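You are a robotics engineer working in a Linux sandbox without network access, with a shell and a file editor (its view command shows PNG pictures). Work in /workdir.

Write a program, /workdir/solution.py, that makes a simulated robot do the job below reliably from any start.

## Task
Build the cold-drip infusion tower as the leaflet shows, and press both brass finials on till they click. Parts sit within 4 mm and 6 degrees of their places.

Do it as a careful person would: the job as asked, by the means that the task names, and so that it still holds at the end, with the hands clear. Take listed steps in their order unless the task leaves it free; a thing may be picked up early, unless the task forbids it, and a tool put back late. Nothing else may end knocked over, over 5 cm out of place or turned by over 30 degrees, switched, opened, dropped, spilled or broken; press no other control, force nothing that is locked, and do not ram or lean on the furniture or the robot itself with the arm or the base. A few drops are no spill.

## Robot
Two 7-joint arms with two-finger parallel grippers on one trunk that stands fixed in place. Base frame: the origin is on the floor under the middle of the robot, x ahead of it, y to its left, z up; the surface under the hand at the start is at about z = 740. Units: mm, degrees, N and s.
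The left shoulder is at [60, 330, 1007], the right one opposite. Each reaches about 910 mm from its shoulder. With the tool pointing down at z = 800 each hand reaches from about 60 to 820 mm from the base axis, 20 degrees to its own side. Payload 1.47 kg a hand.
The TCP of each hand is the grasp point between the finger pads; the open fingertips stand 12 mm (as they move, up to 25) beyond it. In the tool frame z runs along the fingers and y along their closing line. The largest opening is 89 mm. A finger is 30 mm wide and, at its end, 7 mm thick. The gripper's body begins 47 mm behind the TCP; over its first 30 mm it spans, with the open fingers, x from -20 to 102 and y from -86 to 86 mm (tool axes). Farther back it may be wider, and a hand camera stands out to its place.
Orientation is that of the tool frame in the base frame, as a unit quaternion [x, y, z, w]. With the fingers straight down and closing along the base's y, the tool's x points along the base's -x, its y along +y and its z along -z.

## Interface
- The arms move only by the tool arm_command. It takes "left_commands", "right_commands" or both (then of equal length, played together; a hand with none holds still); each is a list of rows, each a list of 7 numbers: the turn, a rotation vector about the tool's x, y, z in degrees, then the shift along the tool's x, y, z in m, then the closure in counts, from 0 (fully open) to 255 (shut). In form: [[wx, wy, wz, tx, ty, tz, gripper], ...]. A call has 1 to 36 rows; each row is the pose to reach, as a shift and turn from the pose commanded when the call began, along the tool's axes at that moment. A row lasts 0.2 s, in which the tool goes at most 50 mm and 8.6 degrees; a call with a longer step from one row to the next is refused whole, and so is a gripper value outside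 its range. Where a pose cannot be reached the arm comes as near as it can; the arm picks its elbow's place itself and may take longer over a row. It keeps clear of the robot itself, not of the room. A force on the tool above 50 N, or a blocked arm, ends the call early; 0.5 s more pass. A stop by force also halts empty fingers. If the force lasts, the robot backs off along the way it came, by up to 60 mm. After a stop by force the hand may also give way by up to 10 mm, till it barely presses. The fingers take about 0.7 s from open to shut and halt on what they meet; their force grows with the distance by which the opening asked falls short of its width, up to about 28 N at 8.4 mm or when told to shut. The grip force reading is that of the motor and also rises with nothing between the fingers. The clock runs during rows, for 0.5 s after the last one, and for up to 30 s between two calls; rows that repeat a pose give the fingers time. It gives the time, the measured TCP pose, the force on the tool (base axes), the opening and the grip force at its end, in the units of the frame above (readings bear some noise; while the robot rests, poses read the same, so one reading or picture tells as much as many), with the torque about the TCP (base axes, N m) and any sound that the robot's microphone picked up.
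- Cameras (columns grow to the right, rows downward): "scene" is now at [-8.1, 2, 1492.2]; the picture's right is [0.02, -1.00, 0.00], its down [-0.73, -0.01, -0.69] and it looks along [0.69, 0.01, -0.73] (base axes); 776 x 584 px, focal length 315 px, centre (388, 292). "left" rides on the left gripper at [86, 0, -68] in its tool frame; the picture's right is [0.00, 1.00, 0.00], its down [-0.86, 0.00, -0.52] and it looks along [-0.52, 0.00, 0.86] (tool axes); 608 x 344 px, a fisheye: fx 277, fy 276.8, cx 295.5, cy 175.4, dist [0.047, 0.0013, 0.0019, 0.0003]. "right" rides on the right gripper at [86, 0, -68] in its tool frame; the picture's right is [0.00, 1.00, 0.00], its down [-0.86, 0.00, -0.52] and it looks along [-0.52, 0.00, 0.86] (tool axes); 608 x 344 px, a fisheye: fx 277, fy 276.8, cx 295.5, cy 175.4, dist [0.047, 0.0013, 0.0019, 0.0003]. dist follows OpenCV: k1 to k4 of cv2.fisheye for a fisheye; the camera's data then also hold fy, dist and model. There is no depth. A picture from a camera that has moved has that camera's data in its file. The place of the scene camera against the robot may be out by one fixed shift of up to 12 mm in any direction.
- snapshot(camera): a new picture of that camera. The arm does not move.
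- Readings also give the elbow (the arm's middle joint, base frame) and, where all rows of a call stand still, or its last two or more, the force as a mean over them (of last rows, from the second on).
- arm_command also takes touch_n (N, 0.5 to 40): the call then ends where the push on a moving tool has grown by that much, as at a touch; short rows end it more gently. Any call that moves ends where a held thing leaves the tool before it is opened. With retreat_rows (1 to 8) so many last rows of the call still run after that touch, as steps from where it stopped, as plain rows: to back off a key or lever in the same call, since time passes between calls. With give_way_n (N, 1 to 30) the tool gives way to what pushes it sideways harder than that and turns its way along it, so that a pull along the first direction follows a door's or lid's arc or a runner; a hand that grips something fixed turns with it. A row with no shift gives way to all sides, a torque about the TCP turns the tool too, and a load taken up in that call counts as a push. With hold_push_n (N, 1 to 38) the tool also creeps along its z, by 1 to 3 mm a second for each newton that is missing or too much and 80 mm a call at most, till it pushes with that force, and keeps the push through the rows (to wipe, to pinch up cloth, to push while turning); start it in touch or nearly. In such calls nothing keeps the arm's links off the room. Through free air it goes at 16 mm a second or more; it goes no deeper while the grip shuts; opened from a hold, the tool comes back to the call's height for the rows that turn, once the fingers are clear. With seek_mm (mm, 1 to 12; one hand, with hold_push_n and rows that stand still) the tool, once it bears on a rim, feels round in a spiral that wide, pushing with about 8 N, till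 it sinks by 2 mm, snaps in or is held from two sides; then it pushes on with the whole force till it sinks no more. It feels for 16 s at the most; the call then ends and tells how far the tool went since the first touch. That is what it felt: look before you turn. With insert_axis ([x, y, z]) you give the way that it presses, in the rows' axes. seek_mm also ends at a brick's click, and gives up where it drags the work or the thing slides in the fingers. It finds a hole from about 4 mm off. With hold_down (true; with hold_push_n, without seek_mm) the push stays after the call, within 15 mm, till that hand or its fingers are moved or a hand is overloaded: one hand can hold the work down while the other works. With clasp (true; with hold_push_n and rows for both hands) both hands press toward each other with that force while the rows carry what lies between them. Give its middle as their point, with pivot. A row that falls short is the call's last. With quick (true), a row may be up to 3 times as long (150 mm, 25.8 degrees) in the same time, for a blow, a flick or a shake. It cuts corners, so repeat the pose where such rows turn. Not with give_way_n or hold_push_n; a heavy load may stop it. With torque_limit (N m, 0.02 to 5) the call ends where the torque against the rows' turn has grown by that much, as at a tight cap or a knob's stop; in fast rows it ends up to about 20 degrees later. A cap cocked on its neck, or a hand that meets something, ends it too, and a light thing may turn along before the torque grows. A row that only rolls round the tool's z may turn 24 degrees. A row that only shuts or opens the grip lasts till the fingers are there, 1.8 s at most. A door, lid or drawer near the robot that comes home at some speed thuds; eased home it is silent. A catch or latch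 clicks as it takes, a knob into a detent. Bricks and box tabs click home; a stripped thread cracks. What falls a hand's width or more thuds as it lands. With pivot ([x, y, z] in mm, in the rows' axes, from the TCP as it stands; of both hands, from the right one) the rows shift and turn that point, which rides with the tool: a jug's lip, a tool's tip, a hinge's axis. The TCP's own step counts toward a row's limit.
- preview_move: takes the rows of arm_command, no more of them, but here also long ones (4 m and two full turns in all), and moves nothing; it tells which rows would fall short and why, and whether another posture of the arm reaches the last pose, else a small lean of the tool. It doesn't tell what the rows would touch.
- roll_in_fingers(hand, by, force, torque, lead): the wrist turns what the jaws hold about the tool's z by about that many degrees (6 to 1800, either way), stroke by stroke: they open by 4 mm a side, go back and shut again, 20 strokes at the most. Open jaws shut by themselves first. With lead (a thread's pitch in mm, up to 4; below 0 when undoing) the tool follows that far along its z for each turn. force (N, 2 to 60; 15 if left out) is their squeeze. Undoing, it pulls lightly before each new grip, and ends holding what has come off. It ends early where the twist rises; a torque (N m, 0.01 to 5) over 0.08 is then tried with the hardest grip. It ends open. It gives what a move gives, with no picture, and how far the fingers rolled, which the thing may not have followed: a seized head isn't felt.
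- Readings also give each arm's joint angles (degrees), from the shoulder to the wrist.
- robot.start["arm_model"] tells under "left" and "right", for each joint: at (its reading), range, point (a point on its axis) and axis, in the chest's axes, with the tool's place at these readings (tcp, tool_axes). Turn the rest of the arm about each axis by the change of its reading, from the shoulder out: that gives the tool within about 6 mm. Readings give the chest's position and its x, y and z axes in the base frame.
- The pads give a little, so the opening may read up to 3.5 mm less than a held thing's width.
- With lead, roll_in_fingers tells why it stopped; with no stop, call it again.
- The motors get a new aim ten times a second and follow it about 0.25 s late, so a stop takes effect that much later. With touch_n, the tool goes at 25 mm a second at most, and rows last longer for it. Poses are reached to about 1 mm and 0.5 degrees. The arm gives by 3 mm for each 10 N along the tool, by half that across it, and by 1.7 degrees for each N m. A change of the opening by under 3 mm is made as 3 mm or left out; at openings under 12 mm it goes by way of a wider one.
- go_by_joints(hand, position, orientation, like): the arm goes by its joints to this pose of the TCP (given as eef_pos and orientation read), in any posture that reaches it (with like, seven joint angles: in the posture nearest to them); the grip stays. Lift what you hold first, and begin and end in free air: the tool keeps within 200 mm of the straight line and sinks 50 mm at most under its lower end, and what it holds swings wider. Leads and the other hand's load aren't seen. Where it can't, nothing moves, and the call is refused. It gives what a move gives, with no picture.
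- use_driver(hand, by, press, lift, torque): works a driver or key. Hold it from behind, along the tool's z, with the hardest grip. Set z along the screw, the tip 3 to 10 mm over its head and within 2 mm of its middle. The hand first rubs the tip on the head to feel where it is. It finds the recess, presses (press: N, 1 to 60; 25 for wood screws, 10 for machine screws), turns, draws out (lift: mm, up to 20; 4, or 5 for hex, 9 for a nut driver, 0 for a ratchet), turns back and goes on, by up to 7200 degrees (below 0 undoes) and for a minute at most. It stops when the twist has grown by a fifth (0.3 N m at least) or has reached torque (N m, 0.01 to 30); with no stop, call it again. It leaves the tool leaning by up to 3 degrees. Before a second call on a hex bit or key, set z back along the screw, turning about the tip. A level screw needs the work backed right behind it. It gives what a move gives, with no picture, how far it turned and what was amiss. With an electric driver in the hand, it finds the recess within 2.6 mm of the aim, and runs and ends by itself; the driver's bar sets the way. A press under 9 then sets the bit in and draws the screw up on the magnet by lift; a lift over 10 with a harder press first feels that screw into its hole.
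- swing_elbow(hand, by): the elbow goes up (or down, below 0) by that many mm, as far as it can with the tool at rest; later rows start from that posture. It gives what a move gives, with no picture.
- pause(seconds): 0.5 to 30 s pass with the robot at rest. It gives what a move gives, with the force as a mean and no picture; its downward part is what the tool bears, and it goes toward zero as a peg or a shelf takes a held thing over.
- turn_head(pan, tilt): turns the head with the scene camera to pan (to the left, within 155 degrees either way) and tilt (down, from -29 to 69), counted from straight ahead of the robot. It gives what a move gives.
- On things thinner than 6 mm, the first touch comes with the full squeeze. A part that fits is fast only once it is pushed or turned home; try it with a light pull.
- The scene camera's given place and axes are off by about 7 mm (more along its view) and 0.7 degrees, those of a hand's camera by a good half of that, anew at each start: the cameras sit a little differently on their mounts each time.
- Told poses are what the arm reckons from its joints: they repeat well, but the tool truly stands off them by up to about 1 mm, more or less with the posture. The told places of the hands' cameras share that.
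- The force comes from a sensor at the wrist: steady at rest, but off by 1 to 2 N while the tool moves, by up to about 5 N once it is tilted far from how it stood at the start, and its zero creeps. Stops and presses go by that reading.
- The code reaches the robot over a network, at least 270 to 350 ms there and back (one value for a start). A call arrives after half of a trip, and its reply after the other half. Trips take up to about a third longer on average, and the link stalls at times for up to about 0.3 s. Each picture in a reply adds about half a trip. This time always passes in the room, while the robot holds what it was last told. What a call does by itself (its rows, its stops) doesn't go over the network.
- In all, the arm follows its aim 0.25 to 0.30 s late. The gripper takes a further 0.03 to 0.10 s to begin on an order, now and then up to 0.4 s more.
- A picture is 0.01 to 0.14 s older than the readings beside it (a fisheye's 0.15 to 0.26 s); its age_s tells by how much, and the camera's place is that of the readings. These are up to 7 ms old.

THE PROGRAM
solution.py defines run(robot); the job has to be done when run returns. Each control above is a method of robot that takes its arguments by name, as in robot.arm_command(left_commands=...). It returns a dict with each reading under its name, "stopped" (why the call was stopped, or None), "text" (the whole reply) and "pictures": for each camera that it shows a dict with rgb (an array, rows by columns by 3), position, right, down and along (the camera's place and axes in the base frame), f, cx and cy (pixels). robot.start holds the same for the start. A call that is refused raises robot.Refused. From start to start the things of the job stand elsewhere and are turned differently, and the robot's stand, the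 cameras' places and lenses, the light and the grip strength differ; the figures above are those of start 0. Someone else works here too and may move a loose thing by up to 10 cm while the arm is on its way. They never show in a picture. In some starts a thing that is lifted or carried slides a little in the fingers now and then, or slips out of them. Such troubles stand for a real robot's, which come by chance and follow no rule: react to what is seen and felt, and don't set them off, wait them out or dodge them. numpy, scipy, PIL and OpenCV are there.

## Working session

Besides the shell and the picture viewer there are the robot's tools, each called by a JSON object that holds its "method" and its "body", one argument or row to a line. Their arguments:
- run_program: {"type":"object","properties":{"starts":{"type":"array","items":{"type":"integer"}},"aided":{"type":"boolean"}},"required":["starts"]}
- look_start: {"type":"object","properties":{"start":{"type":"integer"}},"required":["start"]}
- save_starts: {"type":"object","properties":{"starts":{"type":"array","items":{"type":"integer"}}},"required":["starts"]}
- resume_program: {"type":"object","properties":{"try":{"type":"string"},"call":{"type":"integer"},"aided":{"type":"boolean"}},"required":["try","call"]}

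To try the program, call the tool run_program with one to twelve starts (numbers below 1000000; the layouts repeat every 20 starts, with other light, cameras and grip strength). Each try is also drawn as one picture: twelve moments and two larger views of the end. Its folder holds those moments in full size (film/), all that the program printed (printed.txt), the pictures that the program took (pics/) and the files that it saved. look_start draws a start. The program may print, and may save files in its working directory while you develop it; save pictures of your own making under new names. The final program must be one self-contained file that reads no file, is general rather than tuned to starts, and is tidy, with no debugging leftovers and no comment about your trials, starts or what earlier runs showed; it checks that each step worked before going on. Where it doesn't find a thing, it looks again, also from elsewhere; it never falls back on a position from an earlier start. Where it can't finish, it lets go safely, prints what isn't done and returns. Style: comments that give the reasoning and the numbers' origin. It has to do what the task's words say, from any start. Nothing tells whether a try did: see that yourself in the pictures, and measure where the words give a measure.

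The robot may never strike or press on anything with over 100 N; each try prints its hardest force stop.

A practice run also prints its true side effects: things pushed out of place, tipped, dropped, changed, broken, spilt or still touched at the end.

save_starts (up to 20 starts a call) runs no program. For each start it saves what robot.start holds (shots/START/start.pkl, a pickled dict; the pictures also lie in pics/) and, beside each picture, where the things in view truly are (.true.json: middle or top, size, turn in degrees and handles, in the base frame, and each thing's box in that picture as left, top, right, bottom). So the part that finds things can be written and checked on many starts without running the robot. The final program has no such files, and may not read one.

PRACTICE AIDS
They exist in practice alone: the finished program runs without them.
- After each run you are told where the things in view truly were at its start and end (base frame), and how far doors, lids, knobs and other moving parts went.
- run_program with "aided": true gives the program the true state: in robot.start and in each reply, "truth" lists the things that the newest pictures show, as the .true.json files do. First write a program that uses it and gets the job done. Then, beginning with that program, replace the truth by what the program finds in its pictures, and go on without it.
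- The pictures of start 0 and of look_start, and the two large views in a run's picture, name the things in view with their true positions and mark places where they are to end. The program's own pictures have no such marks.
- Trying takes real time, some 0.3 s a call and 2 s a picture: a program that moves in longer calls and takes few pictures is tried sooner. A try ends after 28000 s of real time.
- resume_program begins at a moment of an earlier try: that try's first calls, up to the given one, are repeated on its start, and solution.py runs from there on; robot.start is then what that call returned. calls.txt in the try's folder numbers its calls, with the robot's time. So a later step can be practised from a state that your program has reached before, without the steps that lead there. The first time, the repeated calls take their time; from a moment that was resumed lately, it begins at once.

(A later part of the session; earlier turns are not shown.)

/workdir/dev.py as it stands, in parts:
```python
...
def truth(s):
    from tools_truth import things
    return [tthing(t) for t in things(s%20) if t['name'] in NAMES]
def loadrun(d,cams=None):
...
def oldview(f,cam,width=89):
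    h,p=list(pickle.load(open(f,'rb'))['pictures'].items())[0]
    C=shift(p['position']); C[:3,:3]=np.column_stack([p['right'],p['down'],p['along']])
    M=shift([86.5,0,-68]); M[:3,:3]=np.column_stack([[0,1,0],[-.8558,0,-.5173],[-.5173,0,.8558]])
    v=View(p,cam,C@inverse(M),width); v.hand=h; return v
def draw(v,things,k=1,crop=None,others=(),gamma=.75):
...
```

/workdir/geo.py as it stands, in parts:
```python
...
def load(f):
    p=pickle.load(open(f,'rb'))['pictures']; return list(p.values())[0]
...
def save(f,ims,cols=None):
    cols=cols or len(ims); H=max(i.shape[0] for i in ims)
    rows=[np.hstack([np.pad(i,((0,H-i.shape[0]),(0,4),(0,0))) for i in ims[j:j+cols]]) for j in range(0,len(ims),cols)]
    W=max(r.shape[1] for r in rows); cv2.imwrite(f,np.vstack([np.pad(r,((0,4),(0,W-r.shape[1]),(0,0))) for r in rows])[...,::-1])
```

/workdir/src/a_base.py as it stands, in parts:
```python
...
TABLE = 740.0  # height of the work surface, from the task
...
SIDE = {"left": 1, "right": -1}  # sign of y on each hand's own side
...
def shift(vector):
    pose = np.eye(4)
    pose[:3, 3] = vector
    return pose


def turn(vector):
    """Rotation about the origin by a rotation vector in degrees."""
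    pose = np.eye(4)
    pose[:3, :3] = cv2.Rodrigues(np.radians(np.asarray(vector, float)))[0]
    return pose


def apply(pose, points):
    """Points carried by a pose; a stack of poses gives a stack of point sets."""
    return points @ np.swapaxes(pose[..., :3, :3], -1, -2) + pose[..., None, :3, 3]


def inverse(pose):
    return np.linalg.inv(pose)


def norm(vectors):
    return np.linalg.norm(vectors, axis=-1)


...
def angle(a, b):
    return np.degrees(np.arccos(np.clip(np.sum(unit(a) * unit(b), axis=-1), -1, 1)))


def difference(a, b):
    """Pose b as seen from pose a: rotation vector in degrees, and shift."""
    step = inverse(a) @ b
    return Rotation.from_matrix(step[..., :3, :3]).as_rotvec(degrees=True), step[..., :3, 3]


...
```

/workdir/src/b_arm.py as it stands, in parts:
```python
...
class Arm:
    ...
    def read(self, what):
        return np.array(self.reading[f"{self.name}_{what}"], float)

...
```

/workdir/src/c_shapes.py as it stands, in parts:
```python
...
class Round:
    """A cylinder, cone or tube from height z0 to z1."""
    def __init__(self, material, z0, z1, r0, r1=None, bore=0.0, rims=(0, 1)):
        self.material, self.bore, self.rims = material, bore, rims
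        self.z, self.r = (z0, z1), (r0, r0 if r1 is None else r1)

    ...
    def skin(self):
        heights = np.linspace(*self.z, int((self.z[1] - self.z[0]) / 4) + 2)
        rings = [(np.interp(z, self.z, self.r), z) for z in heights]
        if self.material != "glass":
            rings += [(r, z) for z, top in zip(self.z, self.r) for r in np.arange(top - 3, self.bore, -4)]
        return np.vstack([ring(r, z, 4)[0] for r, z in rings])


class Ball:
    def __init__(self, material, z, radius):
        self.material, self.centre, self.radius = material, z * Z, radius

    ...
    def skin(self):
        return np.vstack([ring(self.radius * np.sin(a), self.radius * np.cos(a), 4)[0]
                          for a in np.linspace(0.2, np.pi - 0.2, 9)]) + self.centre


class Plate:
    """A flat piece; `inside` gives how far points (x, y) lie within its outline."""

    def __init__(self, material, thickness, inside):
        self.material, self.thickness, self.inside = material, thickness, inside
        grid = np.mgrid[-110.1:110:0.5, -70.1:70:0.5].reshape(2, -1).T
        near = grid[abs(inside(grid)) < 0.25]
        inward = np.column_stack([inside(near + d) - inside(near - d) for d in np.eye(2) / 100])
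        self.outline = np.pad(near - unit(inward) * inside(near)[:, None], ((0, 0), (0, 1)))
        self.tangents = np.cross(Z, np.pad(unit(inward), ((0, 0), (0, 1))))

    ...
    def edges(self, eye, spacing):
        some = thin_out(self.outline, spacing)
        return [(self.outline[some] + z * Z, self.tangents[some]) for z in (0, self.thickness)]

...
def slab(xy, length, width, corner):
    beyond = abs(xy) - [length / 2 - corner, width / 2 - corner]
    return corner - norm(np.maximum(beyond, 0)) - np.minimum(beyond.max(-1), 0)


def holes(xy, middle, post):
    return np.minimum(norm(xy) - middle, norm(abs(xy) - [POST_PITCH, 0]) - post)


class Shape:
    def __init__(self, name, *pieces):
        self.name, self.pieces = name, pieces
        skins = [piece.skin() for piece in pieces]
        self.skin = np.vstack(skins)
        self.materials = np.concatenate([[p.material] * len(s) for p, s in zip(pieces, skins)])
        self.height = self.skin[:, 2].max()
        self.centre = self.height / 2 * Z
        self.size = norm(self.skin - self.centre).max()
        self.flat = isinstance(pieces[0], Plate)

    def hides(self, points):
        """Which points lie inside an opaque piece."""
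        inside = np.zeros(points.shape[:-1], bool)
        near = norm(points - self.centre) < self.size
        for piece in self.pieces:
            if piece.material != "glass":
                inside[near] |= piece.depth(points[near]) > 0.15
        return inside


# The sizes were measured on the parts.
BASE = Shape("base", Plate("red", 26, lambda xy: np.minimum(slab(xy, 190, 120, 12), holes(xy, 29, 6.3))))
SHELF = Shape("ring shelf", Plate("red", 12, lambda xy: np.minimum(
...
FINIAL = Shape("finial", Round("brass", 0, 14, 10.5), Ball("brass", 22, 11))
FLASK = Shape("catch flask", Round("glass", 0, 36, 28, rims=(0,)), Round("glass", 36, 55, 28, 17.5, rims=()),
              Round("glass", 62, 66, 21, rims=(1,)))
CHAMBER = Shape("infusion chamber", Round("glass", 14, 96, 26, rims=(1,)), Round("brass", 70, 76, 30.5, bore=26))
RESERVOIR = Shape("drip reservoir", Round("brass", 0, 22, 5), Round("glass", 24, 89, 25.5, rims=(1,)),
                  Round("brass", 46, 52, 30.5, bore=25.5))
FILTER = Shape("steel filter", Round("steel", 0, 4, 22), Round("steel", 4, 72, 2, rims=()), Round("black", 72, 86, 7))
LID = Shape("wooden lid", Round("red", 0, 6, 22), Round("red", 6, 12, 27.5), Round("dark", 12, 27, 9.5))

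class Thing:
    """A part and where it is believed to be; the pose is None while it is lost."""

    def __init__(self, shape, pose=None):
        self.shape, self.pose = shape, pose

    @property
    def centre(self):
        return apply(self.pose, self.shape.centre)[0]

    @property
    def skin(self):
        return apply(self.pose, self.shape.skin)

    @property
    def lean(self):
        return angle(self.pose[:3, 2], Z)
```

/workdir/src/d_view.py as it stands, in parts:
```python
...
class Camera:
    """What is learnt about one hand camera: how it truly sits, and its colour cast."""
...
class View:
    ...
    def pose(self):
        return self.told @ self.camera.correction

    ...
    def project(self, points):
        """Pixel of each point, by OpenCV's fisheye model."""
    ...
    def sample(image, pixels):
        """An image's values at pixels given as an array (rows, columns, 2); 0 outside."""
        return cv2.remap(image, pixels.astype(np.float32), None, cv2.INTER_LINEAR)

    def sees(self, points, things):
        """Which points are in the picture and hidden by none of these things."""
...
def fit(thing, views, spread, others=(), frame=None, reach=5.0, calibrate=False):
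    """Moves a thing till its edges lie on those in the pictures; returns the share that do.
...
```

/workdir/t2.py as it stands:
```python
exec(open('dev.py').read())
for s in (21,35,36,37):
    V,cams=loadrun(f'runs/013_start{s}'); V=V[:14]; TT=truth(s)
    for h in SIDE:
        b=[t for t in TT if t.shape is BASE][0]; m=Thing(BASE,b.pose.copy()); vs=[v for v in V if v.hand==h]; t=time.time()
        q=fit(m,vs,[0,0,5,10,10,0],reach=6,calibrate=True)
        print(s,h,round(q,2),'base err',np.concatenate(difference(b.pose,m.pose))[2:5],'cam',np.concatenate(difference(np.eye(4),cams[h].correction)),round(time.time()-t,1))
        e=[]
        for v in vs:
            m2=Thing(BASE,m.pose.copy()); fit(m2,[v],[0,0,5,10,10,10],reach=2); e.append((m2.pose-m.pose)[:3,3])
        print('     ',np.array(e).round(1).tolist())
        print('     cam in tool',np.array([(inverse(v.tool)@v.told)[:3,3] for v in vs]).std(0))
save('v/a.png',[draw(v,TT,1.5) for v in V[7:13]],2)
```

View /workdir/v/a.png

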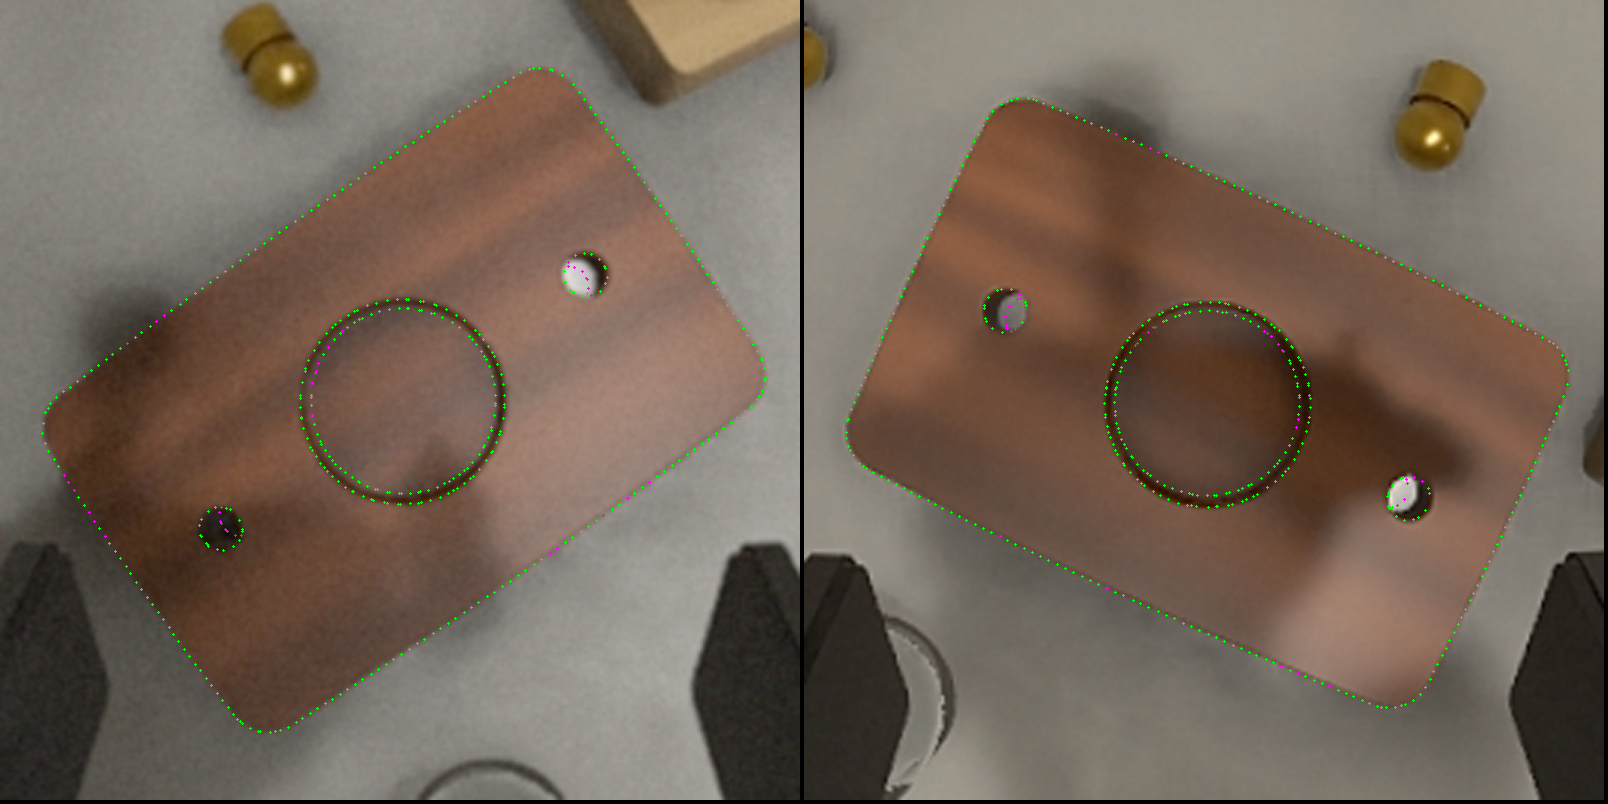

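```bash
cd /workdir && python3 - <<'E'
s=open('src/c_shapes.py').read()
s=s.replace('''    def __init__(self, material, thickness, inside):
        self.material, self.thickness, self.inside = material, thickness, inside''','''    def __init__(self, material, thickness, inside, rims=(0, 1)):
        self.material, self.thickness, self.inside, self.rims = material, thickness, inside, rims''')
s=s.replace("[(self.outline[some] + z * Z, self.tangents[some]) for z in (0, self.thickness)]","[(self.outline[some] + end * self.thickness * Z, self.tangents[some]) for end in self.rims]")
s=s.replace("holes(xy, 29, 6.3))))","holes(xy, 29.3, 6.3)), rims=(1,)))")
open('src/c_shapes.py','w').write(s)
E
python3 t2.py | grep -v "cam in"
cat > t4.py <<'E'
exec(open('dev.py').read())
def old10():
    cams={h:Camera() for h in SIDE}; TT=truth(10); b=[t for t in TT if t.shape is BASE][0]
    for h in SIDE:
        vs=[oldview(f'runs/010_start10/cal_{h}{i}.pkl',cams[h]) for i in range(5)]; m=Thing(BASE,b.pose.copy())
        fit(m,vs,[0,0,5,10,10,0],reach=6,calibrate=True)
    return cams,TT
def old19():
    cams={h:Camera() for h in SIDE}; TT=truth(19); b=[t for t in TT if t.shape is BASE][0]
    R=[oldview(f,cams['right']) for f in glob.glob('runs/004_start19/*.pkl') if 'right' in pickle.load(open(f,'rb'))['pictures']]
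    L=[oldview(f,cams['left']) for f in glob.glob('runs/005_start19/*.pkl') if 'left' in pickle.load(open(f,'rb'))['pictures']]
    for vs in (R,L):
        m=Thing(BASE,b.pose.copy()); print(fit(m,vs,[0,0,.5,.5,.5,0],reach=8,calibrate=True),np.concatenate(difference(np.eye(4),vs[0].camera.correction)))
    return cams,TT
if __name__=='__main__':
    c10,T10=old10(); c19,T19=old19(); ims=[]
    for n,sh,w in (('cham',CHAMBER,68),('res',RESERVOIR,68),('flask',FLASK,78),('filter',FILTER,47),('lid',LID,47)):
        t=[t for t in T10 if t.shape is sh][0]; v=oldview(f'runs/010_start10/{n}_pre.pkl',c10['right'],w); p0=t.pose.copy()
        q=fit(t,[v],[0,0,0,3,3,0],reach=3); ims.append(draw(v,[t],330,1)); print(n,round(q,2),(t.pose-p0)[:3,3],end=' ')
        t=[t for t in T19 if t.shape is sh][0]; vs=[oldview(f'runs/004_start19/{n}{i}.pkl',c19['right']) for i in (0,1)]; p0=t.pose.copy()
        q=fit(t,vs,[0,0,0,3,3,0],reach=3); ims+=[draw(v,[t],330,1) for v in vs]; print(round(q,2),(t.pose-p0)[:3,3])
    save('v/a.png',[ims[3*j+i] for i in range(3) for j in range(5)],5)
E
python3 t4.py
```

```text
21 left 0.88 base err [-0.03  0.26  1.08] cam [0.08 0.71 0.02 2.89 1.52 2.2 ] 0.2
      [[0.7, -0.2, -1.0], [0.5, -0.0, -0.4], [-0.0, -0.0, 0.6], [0.2, -0.4, -1.9], [-0.2, -0.7, -0.8], [-0.2, -0.6, -0.7], [-0.6, -0.5, -0.5]]
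21 right 0.89 base err [-0.15  0.4   0.97] cam [-0.2   0.17  0.19 -3.12 -0.96 -0.67] 0.2
      [[0.4, -0.2, -0.4], [-0.5, 0.4, 0.6], [0.1, -0.0, 0.1], [0.1, 0.5, -1.8], [-0.3, 0.8, -1.0], [-0.2, 0.9, -1.1], [-3.0, -1.2, 0.4]]
35 left 0.85 base err [-0.1   0.11 -0.2 ] cam [-0.03  0.2  -0.04  3.84  3.89  4.33] 0.2
      [[0.6, -0.4, -1.1], [0.3, 0.2, -0.5], [0.1, 0.2, 1.3], [0.1, -0.4, -0.6], [-0.3, -0.7, -0.5], [-0.1, -1.0, -1.0], [0.8, -1.3, -2.5]]
35 right 0.85 base err [-0.27  0.   -0.29] cam [-0.28 -0.09 -0.26 -1.62  0.43 -3.55] 0.1
      [[0.5, -0.2, -0.8], [0.6, 0.8, -0.3], [-0.0, -0.4, -1.3], [0.1, -0.4, -0.2], [-0.3, 0.9, -1.0], [-0.1, 1.4, -1.9], [-3.2, 0.8, -1.4]]
36 left 0.89 base err [-0.46 -0.12  1.09] cam [0.01 0.   0.02 0.2  2.12 0.03] 0.1
      [[-0.2, 0.4, 1.0], [-0.9, 0.2, 2.2], [-0.5, -0.2, -1.5], [-0.4, -0.4, -1.0], [-1.0, -0.5, 0.4], [-2.0, -3.6, -3.5], [0.1, -0.1, -0.1]]
36 right 0.89 base err [-0.04  1.6   0.4 ] cam [-0.23  0.18 -0.37 -0.04  0.22 -3.89] 0.1
      [[-0.2, 0.1, 0.1], [0.3, -0.1, -0.3], [-0.4, -0.3, -0.7], [-0.5, 0.3, -1.2], [-0.1, 0.3, 1.0], [-0.9, -0.6, -0.4], [0.1, 0.3, -0.5]]
37 left 0.85 base err [0.07 1.27 0.97] cam [ 0.36  0.24  0.1   5.59 -2.31  4.3 ] 0.1
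      [[2.2, -0.7, -2.2], [2.6, -0.9, -2.0], [-0.3, 0.3, 0.3], [0.5, -0.4, -1.4], [0.0, -0.4, 0.0], [-0.2, -0.4, -0.6], [0.0, 0.0, 0.0]]
37 right 0.86 base err [-0.21  0.8  -1.09] cam [ 0.39  0.    0.28  0.29  2.7  -2.84] 0.1
      [[1.8, -0.4, -2.0], [2.3, -0.8, -1.7], [-0.6, 0.6, 1.9], [-0.3, 0.0, 0.1], [-0.0, -0.2, 0.2], [0.0, 0.2, -0.1], [0.0, 0.0, 0.0]]
0.8736501924257901 [-0.3   0.08 -0.07 -3.14  1.45  9.08]
0.8054554318659815 [ 0.05 -0.08 -0.15  1.34  1.78 -4.73]
cham 0.64 [-1.13 -0.24  0.  ] 0.45 [0.06 0.28 0.  ]
res 0.57 [-0.17  0.13  0.  ] 0.37 [0.83 0.12 0.  ]
flask 0.52 [-0.08 -0.39 -0.  ] 0.44 [0.36 0.6  0.  ]
filter 0.81 [-0.96  0.24  0.  ] 0.54 [0.54 0.87 0.  ]
lid 0.56 [ 0.87  0.39 -0.  ] 0.72 [-0.32  0.3   0.  ]
```

View /workdir/v/a.png

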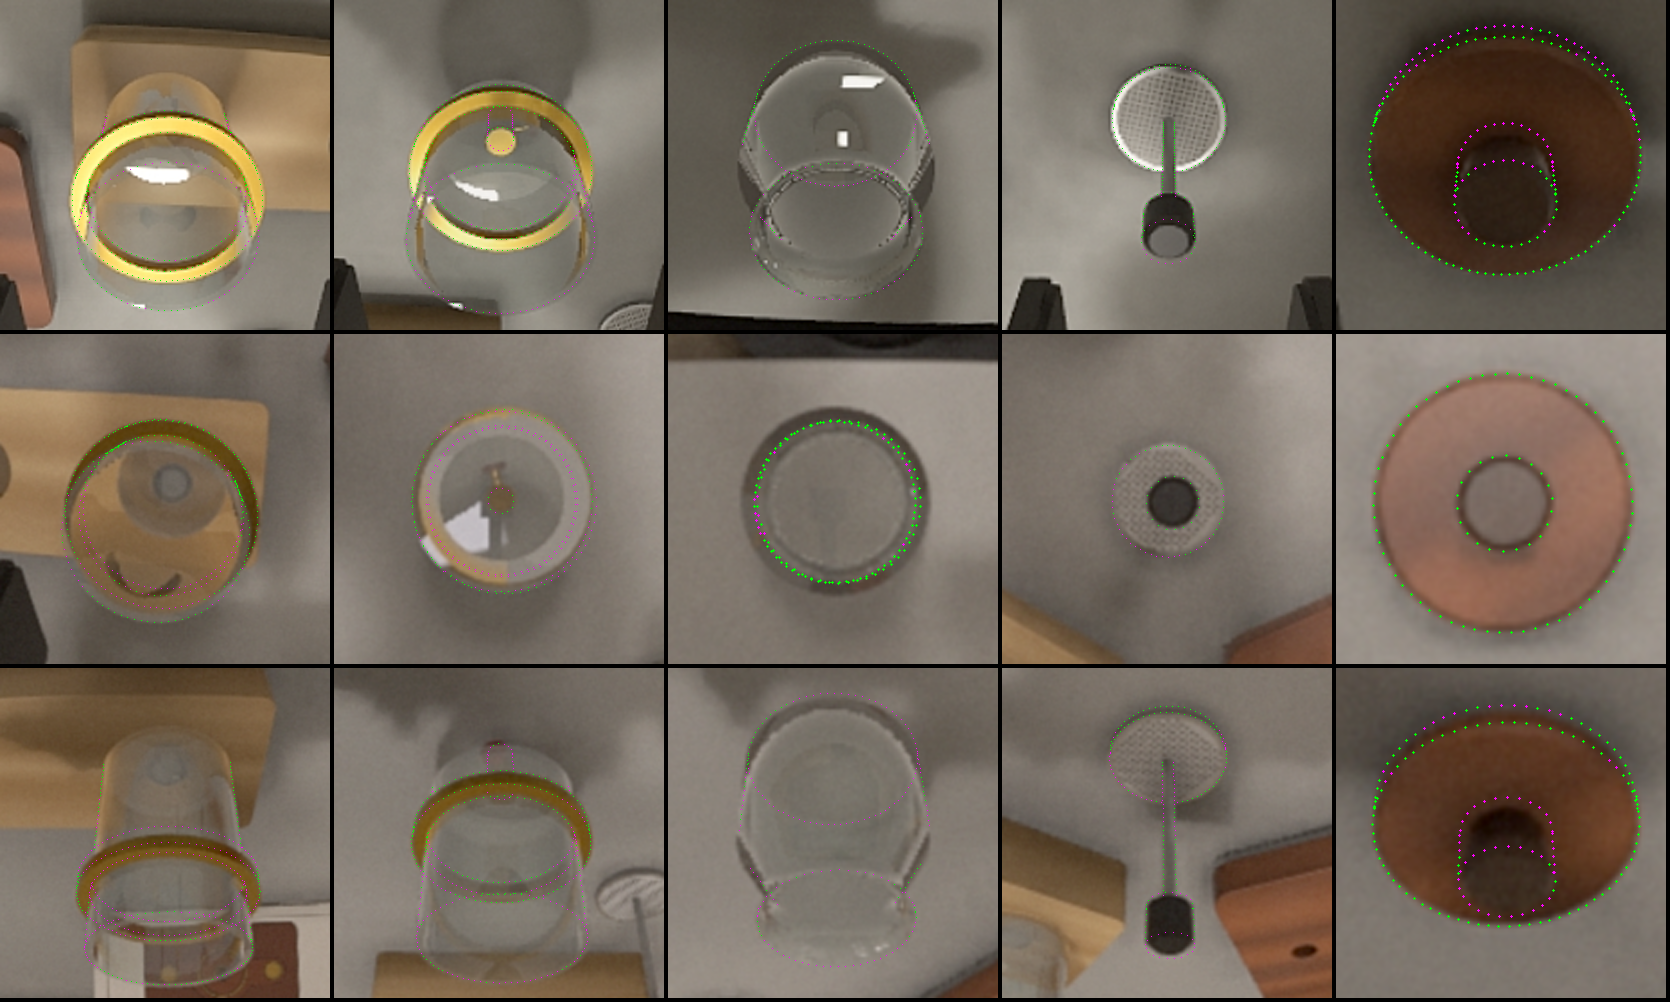

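```bash
cd /workdir
cat > t5.py <<'E'
exec(open('dev.py').read())
D={}
def chroma(rgb):
    l=np.log(rgb+6); return np.stack([l[...,0]-l[...,1],l[...,1]-l[...,2]],-1)
def add(V,TT):
    for h in SIDE:
        vs=[v for v in V if v.hand==h]
        if not vs: continue
        g=np.mgrid[420:740:10,-350:350:10,740:741].reshape(3,-1).T.astype(float)
        C=np.vstack([v.sample(v.rgb,v.project(g[s])[None])[0] for v in vs if (s:=v.sees(g,[])).any()]); cast=np.median(chroma(C),0); print(h,cast,np.median(C,0),[int(np.median(v.sample(v.rgb,v.project(g[s])[None])[0])) for v in vs if (s:=v.sees(g,[])).any()])
        for v in vs:
            s=v.sees(g,TT); 
            if not s.any(): continue
            c=v.sample(v.rgb,v.project(g[s])[None])[0]; L=np.median(c)
            D.setdefault('table',[]).append(np.column_stack([chroma(c)-cast,np.log((c.mean(1)+6)/(L+6))]))
            for t in TT:
                P=t.skin[::3]; M=t.shape.materials[::3]; s=v.sees(P,TT)&(P[:,2]>(776 if t.pose[2,3]>745 else 0))
                if not s.any(): continue
                c=v.sample(v.rgb,v.project(P[s])[None])[0]; f=np.column_stack([chroma(c)-cast,np.log((c.mean(1)+6)/(L+6))])
                for m in set(M[s]): D.setdefault(m+(' '+t.shape.name if m=='brass' and 'post' not in t.shape.name and t.shape is not FINIAL else ''),[]).append(f[M[s]==m])
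for s in (21,35,36,37):
    V,cams=loadrun(f'runs/013_start{s}'); V=V[:14]; TT=truth(s)
    for h in SIDE: fit(Thing(BASE,[t for t in TT if t.shape is BASE][0].pose),[v for v in V if v.hand==h],[0,0,5,10,10,0],reach=6,calibrate=True)
    add(V,TT)
ims=[]
for m,f in D.items():
    f=np.vstack(f); H=np.histogram2d(f[:,1],f[:,0],(190,110),[[-.3,1.6],[-.2,.9]])[0]; H=np.log1p(H/H.max()*200)/np.log(201)
    H2=np.histogram2d(-f[:,2],f[:,0],(90,110),[[-.8,2.2],[-.2,.9]])[0]; H2=np.log1p(H2/H2.max()*200)/np.log(201)
    im=cv2.resize((np.vstack([H,H2])*255).astype('u1'),None,fx=1.8,fy=1.8)[...,None].repeat(3,2)
    for a in (0,.2,.4,.6): im[:,int((a+.2)*180),0]=200
    for b in (0,.25,.5,1): im[int((b+.3)*180),:,0]=200
    for b in (0,1): im[342+int((b+.8)*54),:,1]=200
    cv2.putText(im,m,(2,14),0,.45,(255,255,0)); ims.append(im)
save('v/a.png',ims)
E
python3 t5.py
```

```text
left [0.05 0.14] [135.53 123.94 102.2 ] [116, 108, 117, 131, 128, 114, 141]
right [0.06 0.15] [119.63 109.3   91.07] [109, 109, 108, 110, 97, 101, 122]
left [0.06 0.09] [121.32 109.06  98.2 ] [103, 93, 101, 117, 110, 125, 120]
right [0.03 0.07] [103.73  97.59  88.83] [90, 91, 109, 92, 99, 96, 109]
left [0.05 0.06] [127.05 118.   109.22] [121, 101, 122, 118, 123, 124, 114]
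right [0.11 0.09] [131.97 114.7  102.33] [104, 114, 126, 121, 119, 118, 126]
left [0.04 0.11] [132.31 125.07 111.14] [114, 114, 116, 130, 128, 123, 131]
right [0.03 0.1 ] [121.14 115.6  103.11] [110, 110, 117, 98, 109, 121, 132]
```

View /workdir/v/a.png

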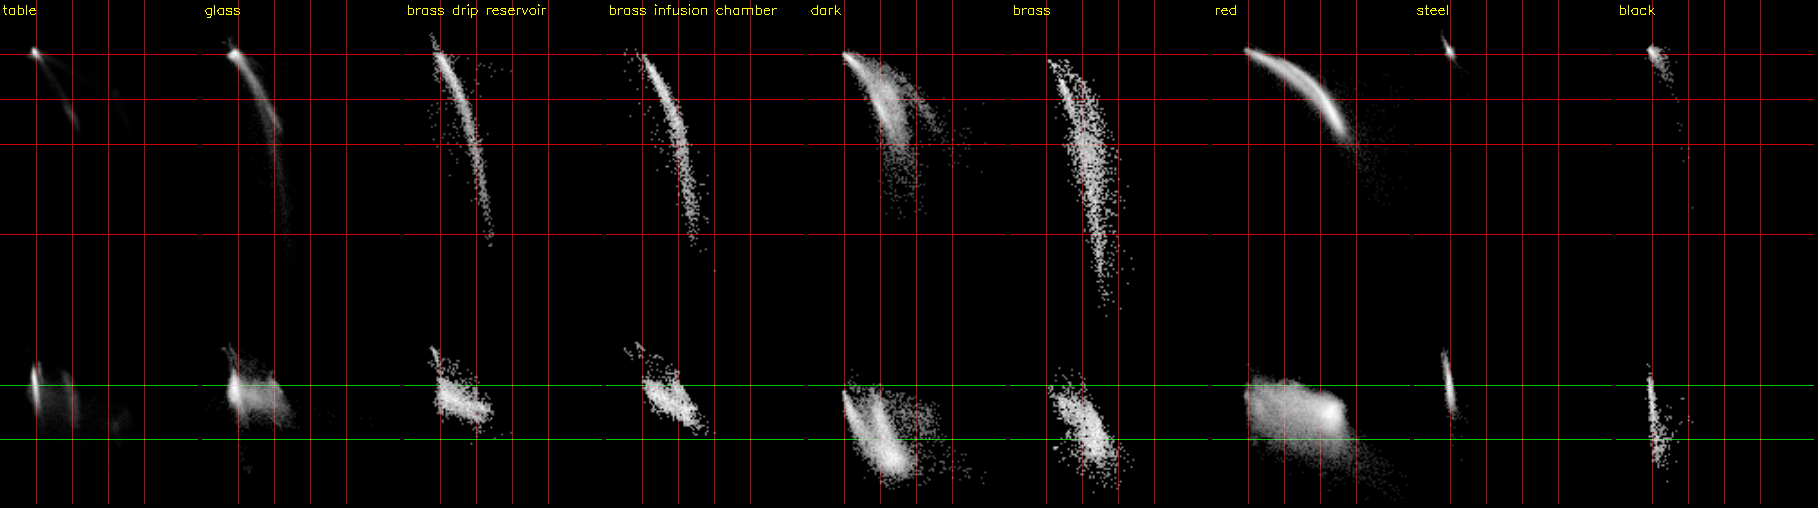

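```bash
cd /workdir && python3 - <<'E'
s=open('src/c_shapes.py').read()
s=s.replace('''    def __init__(self, name, *pieces):
        self.name, self.pieces = name, pieces
''','''    """`racked` is the foot's height in its holder; `tilts` are the ways it can lie on the table."""

    def __init__(self, name, pieces, tilts=(0,), racked=None):
        self.name, self.pieces, self.tilts, self.racked = name, pieces, tilts, racked
''')
a=s.index("# The sizes were measured"); b=s.index("class Thing")
s=s[:a]+'''# The sizes were measured on the parts. Rims that show no clear edge are left out.
BASE = Shape("base", [
    Plate("red", 26, lambda xy: np.minimum(slab(xy, 190, 120, 12), holes(xy, 29.3, 6.3)), rims=(1,))])
SHELF = Shape("ring shelf", [
    Plate("red", 12, lambda xy: np.minimum(np.maximum(slab(xy, 159, 31, 15.5), 38 - norm(xy)), holes(xy, 27, 6.5)))])
LONG_POST = Shape("long post", [
    Round("brass", 0, 16, 6), Round("dark", 16, 29, 11), Round("dark", 29, 125, 9, rims=()),
    Round("dark", 125, 138, 11), Round("brass", 138, 165, 6)], tilts=(90,), racked=10)
SHORT_POST = Shape("short post", [
    Round("brass", 0, 19, 11), Round("dark", 19, 56, 9, rims=()), Round("dark", 56, 69, 11),
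    Round("brass", 69, 95, 6)], tilts=(0, 90), racked=14)
FINIAL = Shape("finial", [Round("brass", 0, 14, 10.5), Ball("brass", 22, 11)], tilts=(0, 89))
FLASK = Shape("catch flask", [
    Round("glass", 0, 36, 28), Round("glass", 36, 55, 28, 17.5, rims=()),
    Round("glass", 62, 66, 21, rims=(1,))], tilts=(0, 90))
CHAMBER = Shape("infusion chamber", [
    Round("glass", 14, 96, 26, rims=(1,)), Round("brass", 70, 76, 30.5, bore=26)], tilts=(85, 180), racked=20)
RESERVOIR = Shape("drip reservoir", [
    Round("brass", 0, 22, 5), Round("glass", 24, 89, 25.5, rims=(1,)),
    Round("brass", 46, 52, 30.5, bore=25.5)], tilts=(0, 77, 98, 180))
FILTER = Shape("steel filter", [
    Round("steel", 0, 4, 22), Round("steel", 4, 72, 2, rims=()), Round("black", 72, 86, 7)], tilts=(0, 100))
LID = Shape("wooden lid", [
    Round("red", 0, 6, 22), Round("red", 6, 12, 27.5), Round("dark", 12, 27, 7, 9.5, rims=(1,))], tilts=(0, 140))


'''+s[b:]
s=s.replace('''    def hides(self, points):''','''    def resting_poses(self):
        """Each way it can rest, with its centre over the origin."""
        poses = [] if self.racked is None else [shift((TABLE + self.racked) * Z)]
        for tilt in self.tilts:
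            pose = turn(tilt * Y) @ shift(-self.centre)
            pose = shift((TABLE - apply(pose, self.skin)[:, 2].min()) * Z) @ pose
            # Headings lie so close that no end of it is more than about 8 mm out.
            span = 180 if self.flat else 360 if tilt % 180 else 1
            poses += [turn(yaw * Z) @ pose for yaw in range(0, span, 10 if self.size > 60 else 20)]
        return poses

    def hides(self, points):''')
open('src/c_shapes.py','w').write(s)
E
cat > src/e_find.py <<'E'

# ------------------------------------------------------------------ finding things

# Which of the maps in `material_maps` shows each material.
CHANNEL = {"red": 0, "brass": 1, "dark": 2, "black": 2, "glass": 3, "steel": 3}
CELL = 4.0  # mm between the places tried
LAYER = 6.0  # mm between the heights sampled
# Where parts can be: all that the two hands reach in front of the robot.
AREA = np.array([[200.0, -640], [940, 600]])


def ramp(values, low, high):
    return np.clip((values - low) / (high - low), 0, 1)


def tints(rgb):
    """Logarithms of red over green and green over blue, which shade hardly changes."""
    return -np.diff(np.log(rgb + 6), axis=-1)


def learn_cast(views):
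    """The table is grey and fills most of the work area, so its median tint is the cast."""
    grid = np.mgrid[420:740:10, -350:350:10, TABLE:TABLE + 1].reshape(3, -1).T
    colours = [view.sample(view.rgb, view.project(grid)[None])[0][view.sees(grid, [])] for view in views]
    views[0].camera.cast = np.median(tints(np.vstack(colours)), axis=0)


def material_maps(view):
    """How much each pixel looks like red wood, brass, something dark, and glass or steel."""
    warm, yellow = np.moveaxis(tints(view.rgb) - view.camera.cast, -1, 0)
    grey = 1 - ramp(np.hypot(warm, yellow), 0.08, 0.2)
    light = np.log(view.rgb.mean(2) + 6)
    light -= np.median(light[(grey > 0.5) & (view.clear > 0)])
    dark = ramp(-light, 0.45, 1.1)
    # Glass and steel are as grey as the table, but for their fine lines.
    lines = abs(cv2.GaussianBlur(light, (0, 0), 0.8) - cv2.GaussianBlur(light, (0, 0), 2.5))
    plain = cv2.erode(grey * (1 - dark), np.ones((5, 5)))
    marks = cv2.GaussianBlur(ramp(lines, 0.008, 0.03) * plain, (0, 0), 1.5)
    return np.dstack([ramp(warm - 0.75 * yellow, 0.02, 0.1), ramp(yellow - warm, 0.03, 0.38), dark, marks]).astype(np.float32)


class Volume:
    """The materials that several pictures show, averaged at each point over an area."""

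    def __init__(self, views, area=AREA):
        self.views, self.layers = views, {}
        self.maps = [material_maps(view) for view in views]
        self.grid = np.moveaxis(np.mgrid[area[0, 0]:area[1, 0]:CELL, area[0, 1]:area[1, 1]:CELL, 0:1], 0, -1)[:, :, 0]

    def layer(self, z):
        if z not in self.layers:
            points, total, count = self.grid + z * Z, 0, 0.02
            for view, maps in zip(self.views, self.maps):
                pixels = view.project(points)
                # Nearer pictures show more, and count for more.
                weight = view.sample(view.clear, pixels) * (400 / norm(points - view.eye)) ** 2
                total, count = total + view.sample(maps, pixels) * weight[..., None], count + weight
            self.layers[z] = (total / count[..., None]).astype(np.float32)
        return self.layers[z]

    def match(self, shape, pose):
        """For each place: how much more of its materials lies within the shape than round it."""
        reach = CELL * np.ceil(shape.size / CELL + 3)
        cells = np.moveaxis(np.mgrid[-reach:reach + 1:CELL, -reach:reach + 1:CELL, 0:1], 0, -1)[:, :, 0]
        heights = np.arange(TABLE + LAYER / 2, apply(pose, shape.skin)[:, 2].max(), LAYER)
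        local = apply(inverse(pose), cells + heights[:, None, None, None] * Z)
        scores = []
        for channel in {CHANNEL[piece.material] for piece in shape.pieces}:
            depth = np.max([p.depth(local) for p in shape.pieces if CHANNEL[p.material] == channel], axis=0)
            within = ramp(depth, -2, 1)
            if pose[2, 3] > TABLE + 5 and pose[2, 2] > 0.99:
                within[heights < TABLE + 36] = 0  # hidden in its holder
            near, far = (ndimage.maximum_filter(within, (1, size, size)) for size in (3, 7))
            kernels = within / within.sum() - (far - near) / (far - near).sum()
            scores.append(sum(cv2.filter2D(self.layer(z)[..., channel], -1, kernel, borderType=cv2.BORDER_CONSTANT)
                              for z, kernel in zip(heights, kernels) if kernel.any()))
        return np.prod(np.maximum(scores, 0), axis=0) ** (1 / len(scores))

    def candidates(self, shape, count):
        """The best matches as (score, pose): a few places, and a few poses at each."""
        peaks = []
        for pose in shape.resting_poses():
            score = self.match(shape, pose)
            tops = np.argwhere((score == ndimage.maximum_filter(score, 7)) & (score > 0.03))
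            tops = sorted(map(tuple, tops), key=lambda cell: -score[cell])[:count]
            peaks += [(score[cell], shift(self.grid[cell]) @ pose) for cell in tops]
        chosen = []
        for score, pose in sorted(peaks, key=lambda peak: -peak[0]):
            rivals = [other for _, other in chosen if norm(apply(pose - other, shape.centre))[0] < 0.7 * shape.size]
            if len(chosen) < count and all(angle(pose[:3, 2], other[:3, 2]) > 50 for other in rivals):
                chosen.append((score, pose))
        return chosen


def resting_spread(thing):
    """How a thing at rest may be off from a rough pose: turns about x, y, z and shifts."""
    if thing.shape.flat:
        return [0, 0, 8, 8, 8, 0]
    return [0.3, 0.3, 0, 8, 8, 0] if thing.lean < 20 else [1, 1, 15, 8, 8, 0.3]


def overlaps(thing, others):
    """Whether a good part of the thing would lie in or on the skin of another."""
    if not others:
        return False
    gaps = cKDTree(np.vstack([other.skin for other in others])).query(thing.skin[::5], distance_upper_bound=5)[0]
    return np.isfinite(gaps).mean() > 0.25


def search(shape, volume, others, count=10):
    """Things of this shape that the pictures may show, as (belief, thing), best first."""
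    found = []
    for colour, pose in volume.candidates(shape, count):
        thing = Thing(shape, pose)
        if overlaps(thing, others):
            continue
        views = [view for view in volume.views if view.sees(thing.skin[::20], []).mean() > 0.5]
        views = sorted(views, key=lambda view: norm(view.eye - thing.centre))[:6]
        if views:
            edges = fit(thing, views, resting_spread(thing), others, reach=4)
            thing.note = (colour, edges)
            found.append((np.sqrt(colour) * edges, thing))
    return sorted(found, key=lambda pair: -pair[0])

E
cat > t6.py <<'E'
exec(open('dev.py').read())
for d in sys.argv[1:]:
    s=int(d.split('start')[1]); V,cams=loadrun(d); V=V[:14]; TT=truth(s); t0=time.time()
    for h in SIDE: learn_cast([v for v in V if v.hand==h])
    b=search(BASE,Volume(V),[],3)[0][1]
    for h in SIDE: fit(Thing(BASE,b.pose),[v for v in V if v.hand==h],[0,0,5,10,10,0],reach=6,calibrate=True)
    vol=Volume(V); known=[]; print('---',d,round(time.time()-t0,1))
    for sh,n in ((BASE,1),(SHELF,2),(LONG_POST,2),(SHORT_POST,2),(LID,1),(CHAMBER,1),(RESERVOIR,1),(FINIAL,2),(FILTER,1),(FLASK,1)):
        t0=time.time(); F=search(sh,vol,known); out=[]; k=0
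        for q,t in F:
            if k<n and overlaps(t,known): continue
            tt=min((x for x in TT if x.shape is sh),key=lambda x:norm(x.centre-t.centre)); e=norm(tt.centre-t.centre); a=angle(tt.pose[:3,0 if sh.flat else 2],t.pose[:3,0 if sh.flat else 2]); a=min(a,180-a) if sh.flat else a
            out.append(f"{'*' if k<n else ' '}{q:.2f}({t.note[0]:.2f},{t.note[1]:.2f}) e{e:.1f} a{a:.0f}")
            if k<n: known.append(t)
            k+=1
        print(f'{sh.name:17s}{time.time()-t0:.1f}s',' |'.join(out[:n+2]))
ims=[]
for v,m in list(zip(V,vol.maps))[8:12:3]: ims+=[v.picture['rgb'],(m[...,:3]*255).astype('u1'),(m[...,3:]*255).astype('u1').repeat(3,2)]
save('v/a.png',ims,3)
E
python3 t6.py runs/013_start{21,35,36,37}
```

```text
--- runs/013_start21 1.8
base             1.9s *0.70(0.62,0.89) e1.1 a0 | 0.13(0.35,0.21) e550.1 a4 | 0.09(0.31,0.17) e123.2 a2
ring shelf       1.3s *0.76(0.89,0.81) e1.7 a0 |*0.74(0.88,0.79) e0.9 a0 | 0.09(0.46,0.14) e779.3 a8 | 0.08(0.35,0.14) e490.0 a40
long post        3.5s *0.49(0.59,0.63) e1.7 a0 |*0.15(0.17,0.36) e849.2 a88 | 0.14(0.25,0.29) e846.0 a91 | 0.09(0.20,0.21) e62.7 a1
short post       1.5s *0.44(0.63,0.55) e1.5 a0 |*0.42(0.60,0.55) e1.5 a0 | 0.15(0.36,0.25) e120.2 a0 | 0.13(0.25,0.26) e809.7 a91
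wooden lid       1.3s *0.56(0.48,0.81) e0.7 a0 | 0.24(0.38,0.39) e2.6 a139 | 0.22(0.38,0.36) e515.1 a0
infusion chamber 2.3s *0.07(0.12,0.21) e430.3 a84 | 0.06(0.11,0.17) e432.9 a86 | 0.05(0.12,0.14) e450.9 a85
drip reservoir   3.7s *0.06(0.13,0.16) e341.8 a97 | 0.06(0.11,0.17) e402.2 a76 | 0.05(0.12,0.13) e315.0 a97
finial           1.0s *0.55(0.78,0.62) e1.5 a1 |*0.55(0.77,0.63) e1.4 a1 | 0.40(0.75,0.46) e4.0 a178 | 0.36(0.77,0.41) e3.8 a178
steel filter     1.7s *0.39(0.31,0.70) e0.7 a0 | 0.12(0.24,0.25) e669.6 a101 | 0.10(0.23,0.21) e819.6 a103
catch flask      1.5s *0.12(0.28,0.23) e487.5 a89 | 0.09(0.31,0.16) e457.0 a89 | 0.07(0.29,0.13) e590.5 a90
--- runs/013_start35 1.8
base             1.8s *0.66(0.61,0.84) e0.3 a0 | 0.09(0.35,0.16) e537.3 a88 | 0.08(0.25,0.16) e191.5 a90
ring shelf       1.1s *0.73(0.89,0.77) e0.5 a0 |*0.64(0.85,0.69) e0.6 a0 | 0.09(0.32,0.16) e747.4 a8 | 0.08(0.28,0.15) e369.9 a37
long post        3.8s *0.45(0.58,0.58) e0.3 a0 |*0.18(0.27,0.34) e99.6 a0 | 0.14(0.19,0.33) e850.6 a90 | 0.08(0.21,0.18) e798.7 a0
short post       1.4s *0.46(0.59,0.60) e0.3 a0 |*0.16(0.31,0.29) e838.4 a90 | 0.15(0.24,0.30) e52.0 a0 | 0.12(0.28,0.22) e722.5 a0
wooden lid       1.2s *0.60(0.65,0.75) e1.6 a0 | 0.23(0.43,0.35) e4.8 a138 | 0.15(0.39,0.25) e135.1 a0
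infusion chamber 2.5s *0.13(0.13,0.38) e336.4 a87 | 0.10(0.16,0.24) e192.7 a83 | 0.09(0.13,0.24) e345.8 a89
drip reservoir   3.7s *0.07(0.13,0.18) e39.8 a105 | 0.05(0.16,0.12) e21.6 a130 | 0.05(0.14,0.12) e22.7 a59
finial           1.0s *0.55(0.77,0.63) e0.4 a1 |*0.53(0.77,0.61) e0.6 a0 | 0.41(0.77,0.47) e3.8 a178 | 0.36(0.77,0.41) e3.7 a178
steel filter     1.3s *0.38(0.29,0.71) e0.7 a0 | 0.12(0.26,0.23) e449.0 a100 | 0.11(0.29,0.21) e418.8 a0
catch flask      1.7s *0.08(0.39,0.13) e155.7 a0 | 0.06(0.37,0.10) e158.6 a89 | 0.06(0.36,0.10) e148.5 a89
--- runs/013_start36 1.9
base             1.9s *0.62(0.58,0.81) e1.0 a0 | 0.12(0.41,0.19) e559.2 a1 | 0.10(0.26,0.19) e455.3 a13
ring shelf       1.1s *0.70(0.83,0.76) e1.2 a1 |*0.68(0.88,0.72) e0.9 a0 | 0.09(0.28,0.17) e616.6 a33 | 0.09(0.32,0.15) e814.2 a50
long post        4.2s *0.45(0.57,0.60) e1.8 a0 |*0.12(0.18,0.29) e841.6 a88 | 0.11(0.23,0.22) e789.1 a91 | 0.10(0.22,0.22) e82.7 a1
short post       1.4s *0.39(0.56,0.52) e1.9 a0 |*0.37(0.52,0.52) e1.3 a0 | 0.22(0.28,0.42) e100.2 a1 | 0.12(0.33,0.21) e655.5 a0
wooden lid       1.2s *0.59(0.63,0.75) e0.7 a0 | 0.27(0.43,0.41) e3.2 a139 | 0.18(0.40,0.29) e3.4 a140
infusion chamber 2.4s *0.14(0.12,0.39) e341.3 a87 | 0.10(0.12,0.29) e342.1 a86 | 0.07(0.13,0.18) e337.4 a85
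drip reservoir   3.6s *0.08(0.12,0.23) e477.4 a99 | 0.05(0.11,0.14) e440.0 a100 | 0.04(0.13,0.11) e128.0 a76
finial           1.0s *0.47(0.78,0.53) e0.6 a0 |*0.45(0.62,0.58) e0.6 a1 | 0.32(0.60,0.42) e2.5 a178 | 0.31(0.79,0.35) e2.8 a178
steel filter     1.2s *0.39(0.31,0.69) e2.1 a0 | 0.09(0.25,0.18) e582.1 a0 | 0.09(0.26,0.17) e543.8 a98
catch flask      1.7s *0.07(0.39,0.11) e324.1 a0 | 0.05(0.31,0.08) e316.3 a89 | 0.05(0.34,0.08) e323.9 a89
--- runs/013_start37 1.9
base             2.0s *0.62(0.64,0.77) e0.8 a0 | 0.12(0.36,0.20) e525.8 a56 | 0.06(0.20,0.14) e124.6 a4
ring shelf       1.3s *0.71(0.91,0.75) e1.2 a1 |*0.69(0.92,0.73) e0.8 a0 | 0.10(0.35,0.17) e543.6 a71 | 0.10(0.34,0.17) e768.9 a47
long post        4.1s *0.46(0.59,0.60) e0.3 a0 |*0.13(0.20,0.30) e836.2 a92 | 0.12(0.23,0.25) e784.9 a91 | 0.11(0.30,0.19) e851.3 a89
short post       1.3s *0.36(0.58,0.48) e0.7 a0 |*0.35(0.60,0.45) e0.6 a0 | 0.10(0.26,0.19) e747.1 a0 | 0.10(0.26,0.19) e644.8 a90
wooden lid       1.2s *0.61(0.64,0.77) e1.4 a0 | 0.27(0.41,0.42) e2.7 a140 | 0.20(0.44,0.31) e210.9 a0
infusion chamber 2.2s *0.07(0.12,0.21) e399.9 a85 | 0.06(0.10,0.19) e389.7 a0 | 0.05(0.10,0.17) e348.1 a180
drip reservoir   3.8s *0.05(0.14,0.14) e581.4 a100 | 0.04(0.14,0.11) e504.3 a99 | 0.04(0.15,0.09) e144.5 a78
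finial           0.8s *0.49(0.73,0.58) e1.5 a0 |*0.45(0.72,0.53) e2.3 a0 | 0.39(0.74,0.45) e5.3 a178 | 0.35(0.69,0.42) e7.9 a89
steel filter     1.6s *0.31(0.27,0.60) e2.1 a1 | 0.13(0.24,0.26) e622.8 a100 | 0.12(0.29,0.22) e665.6 a100
catch flask      1.6s *0.10(0.31,0.17) e393.1 a88 | 0.07(0.31,0.13) e375.7 a90 | 0.07(0.36,0.11) e356.1 a0
```

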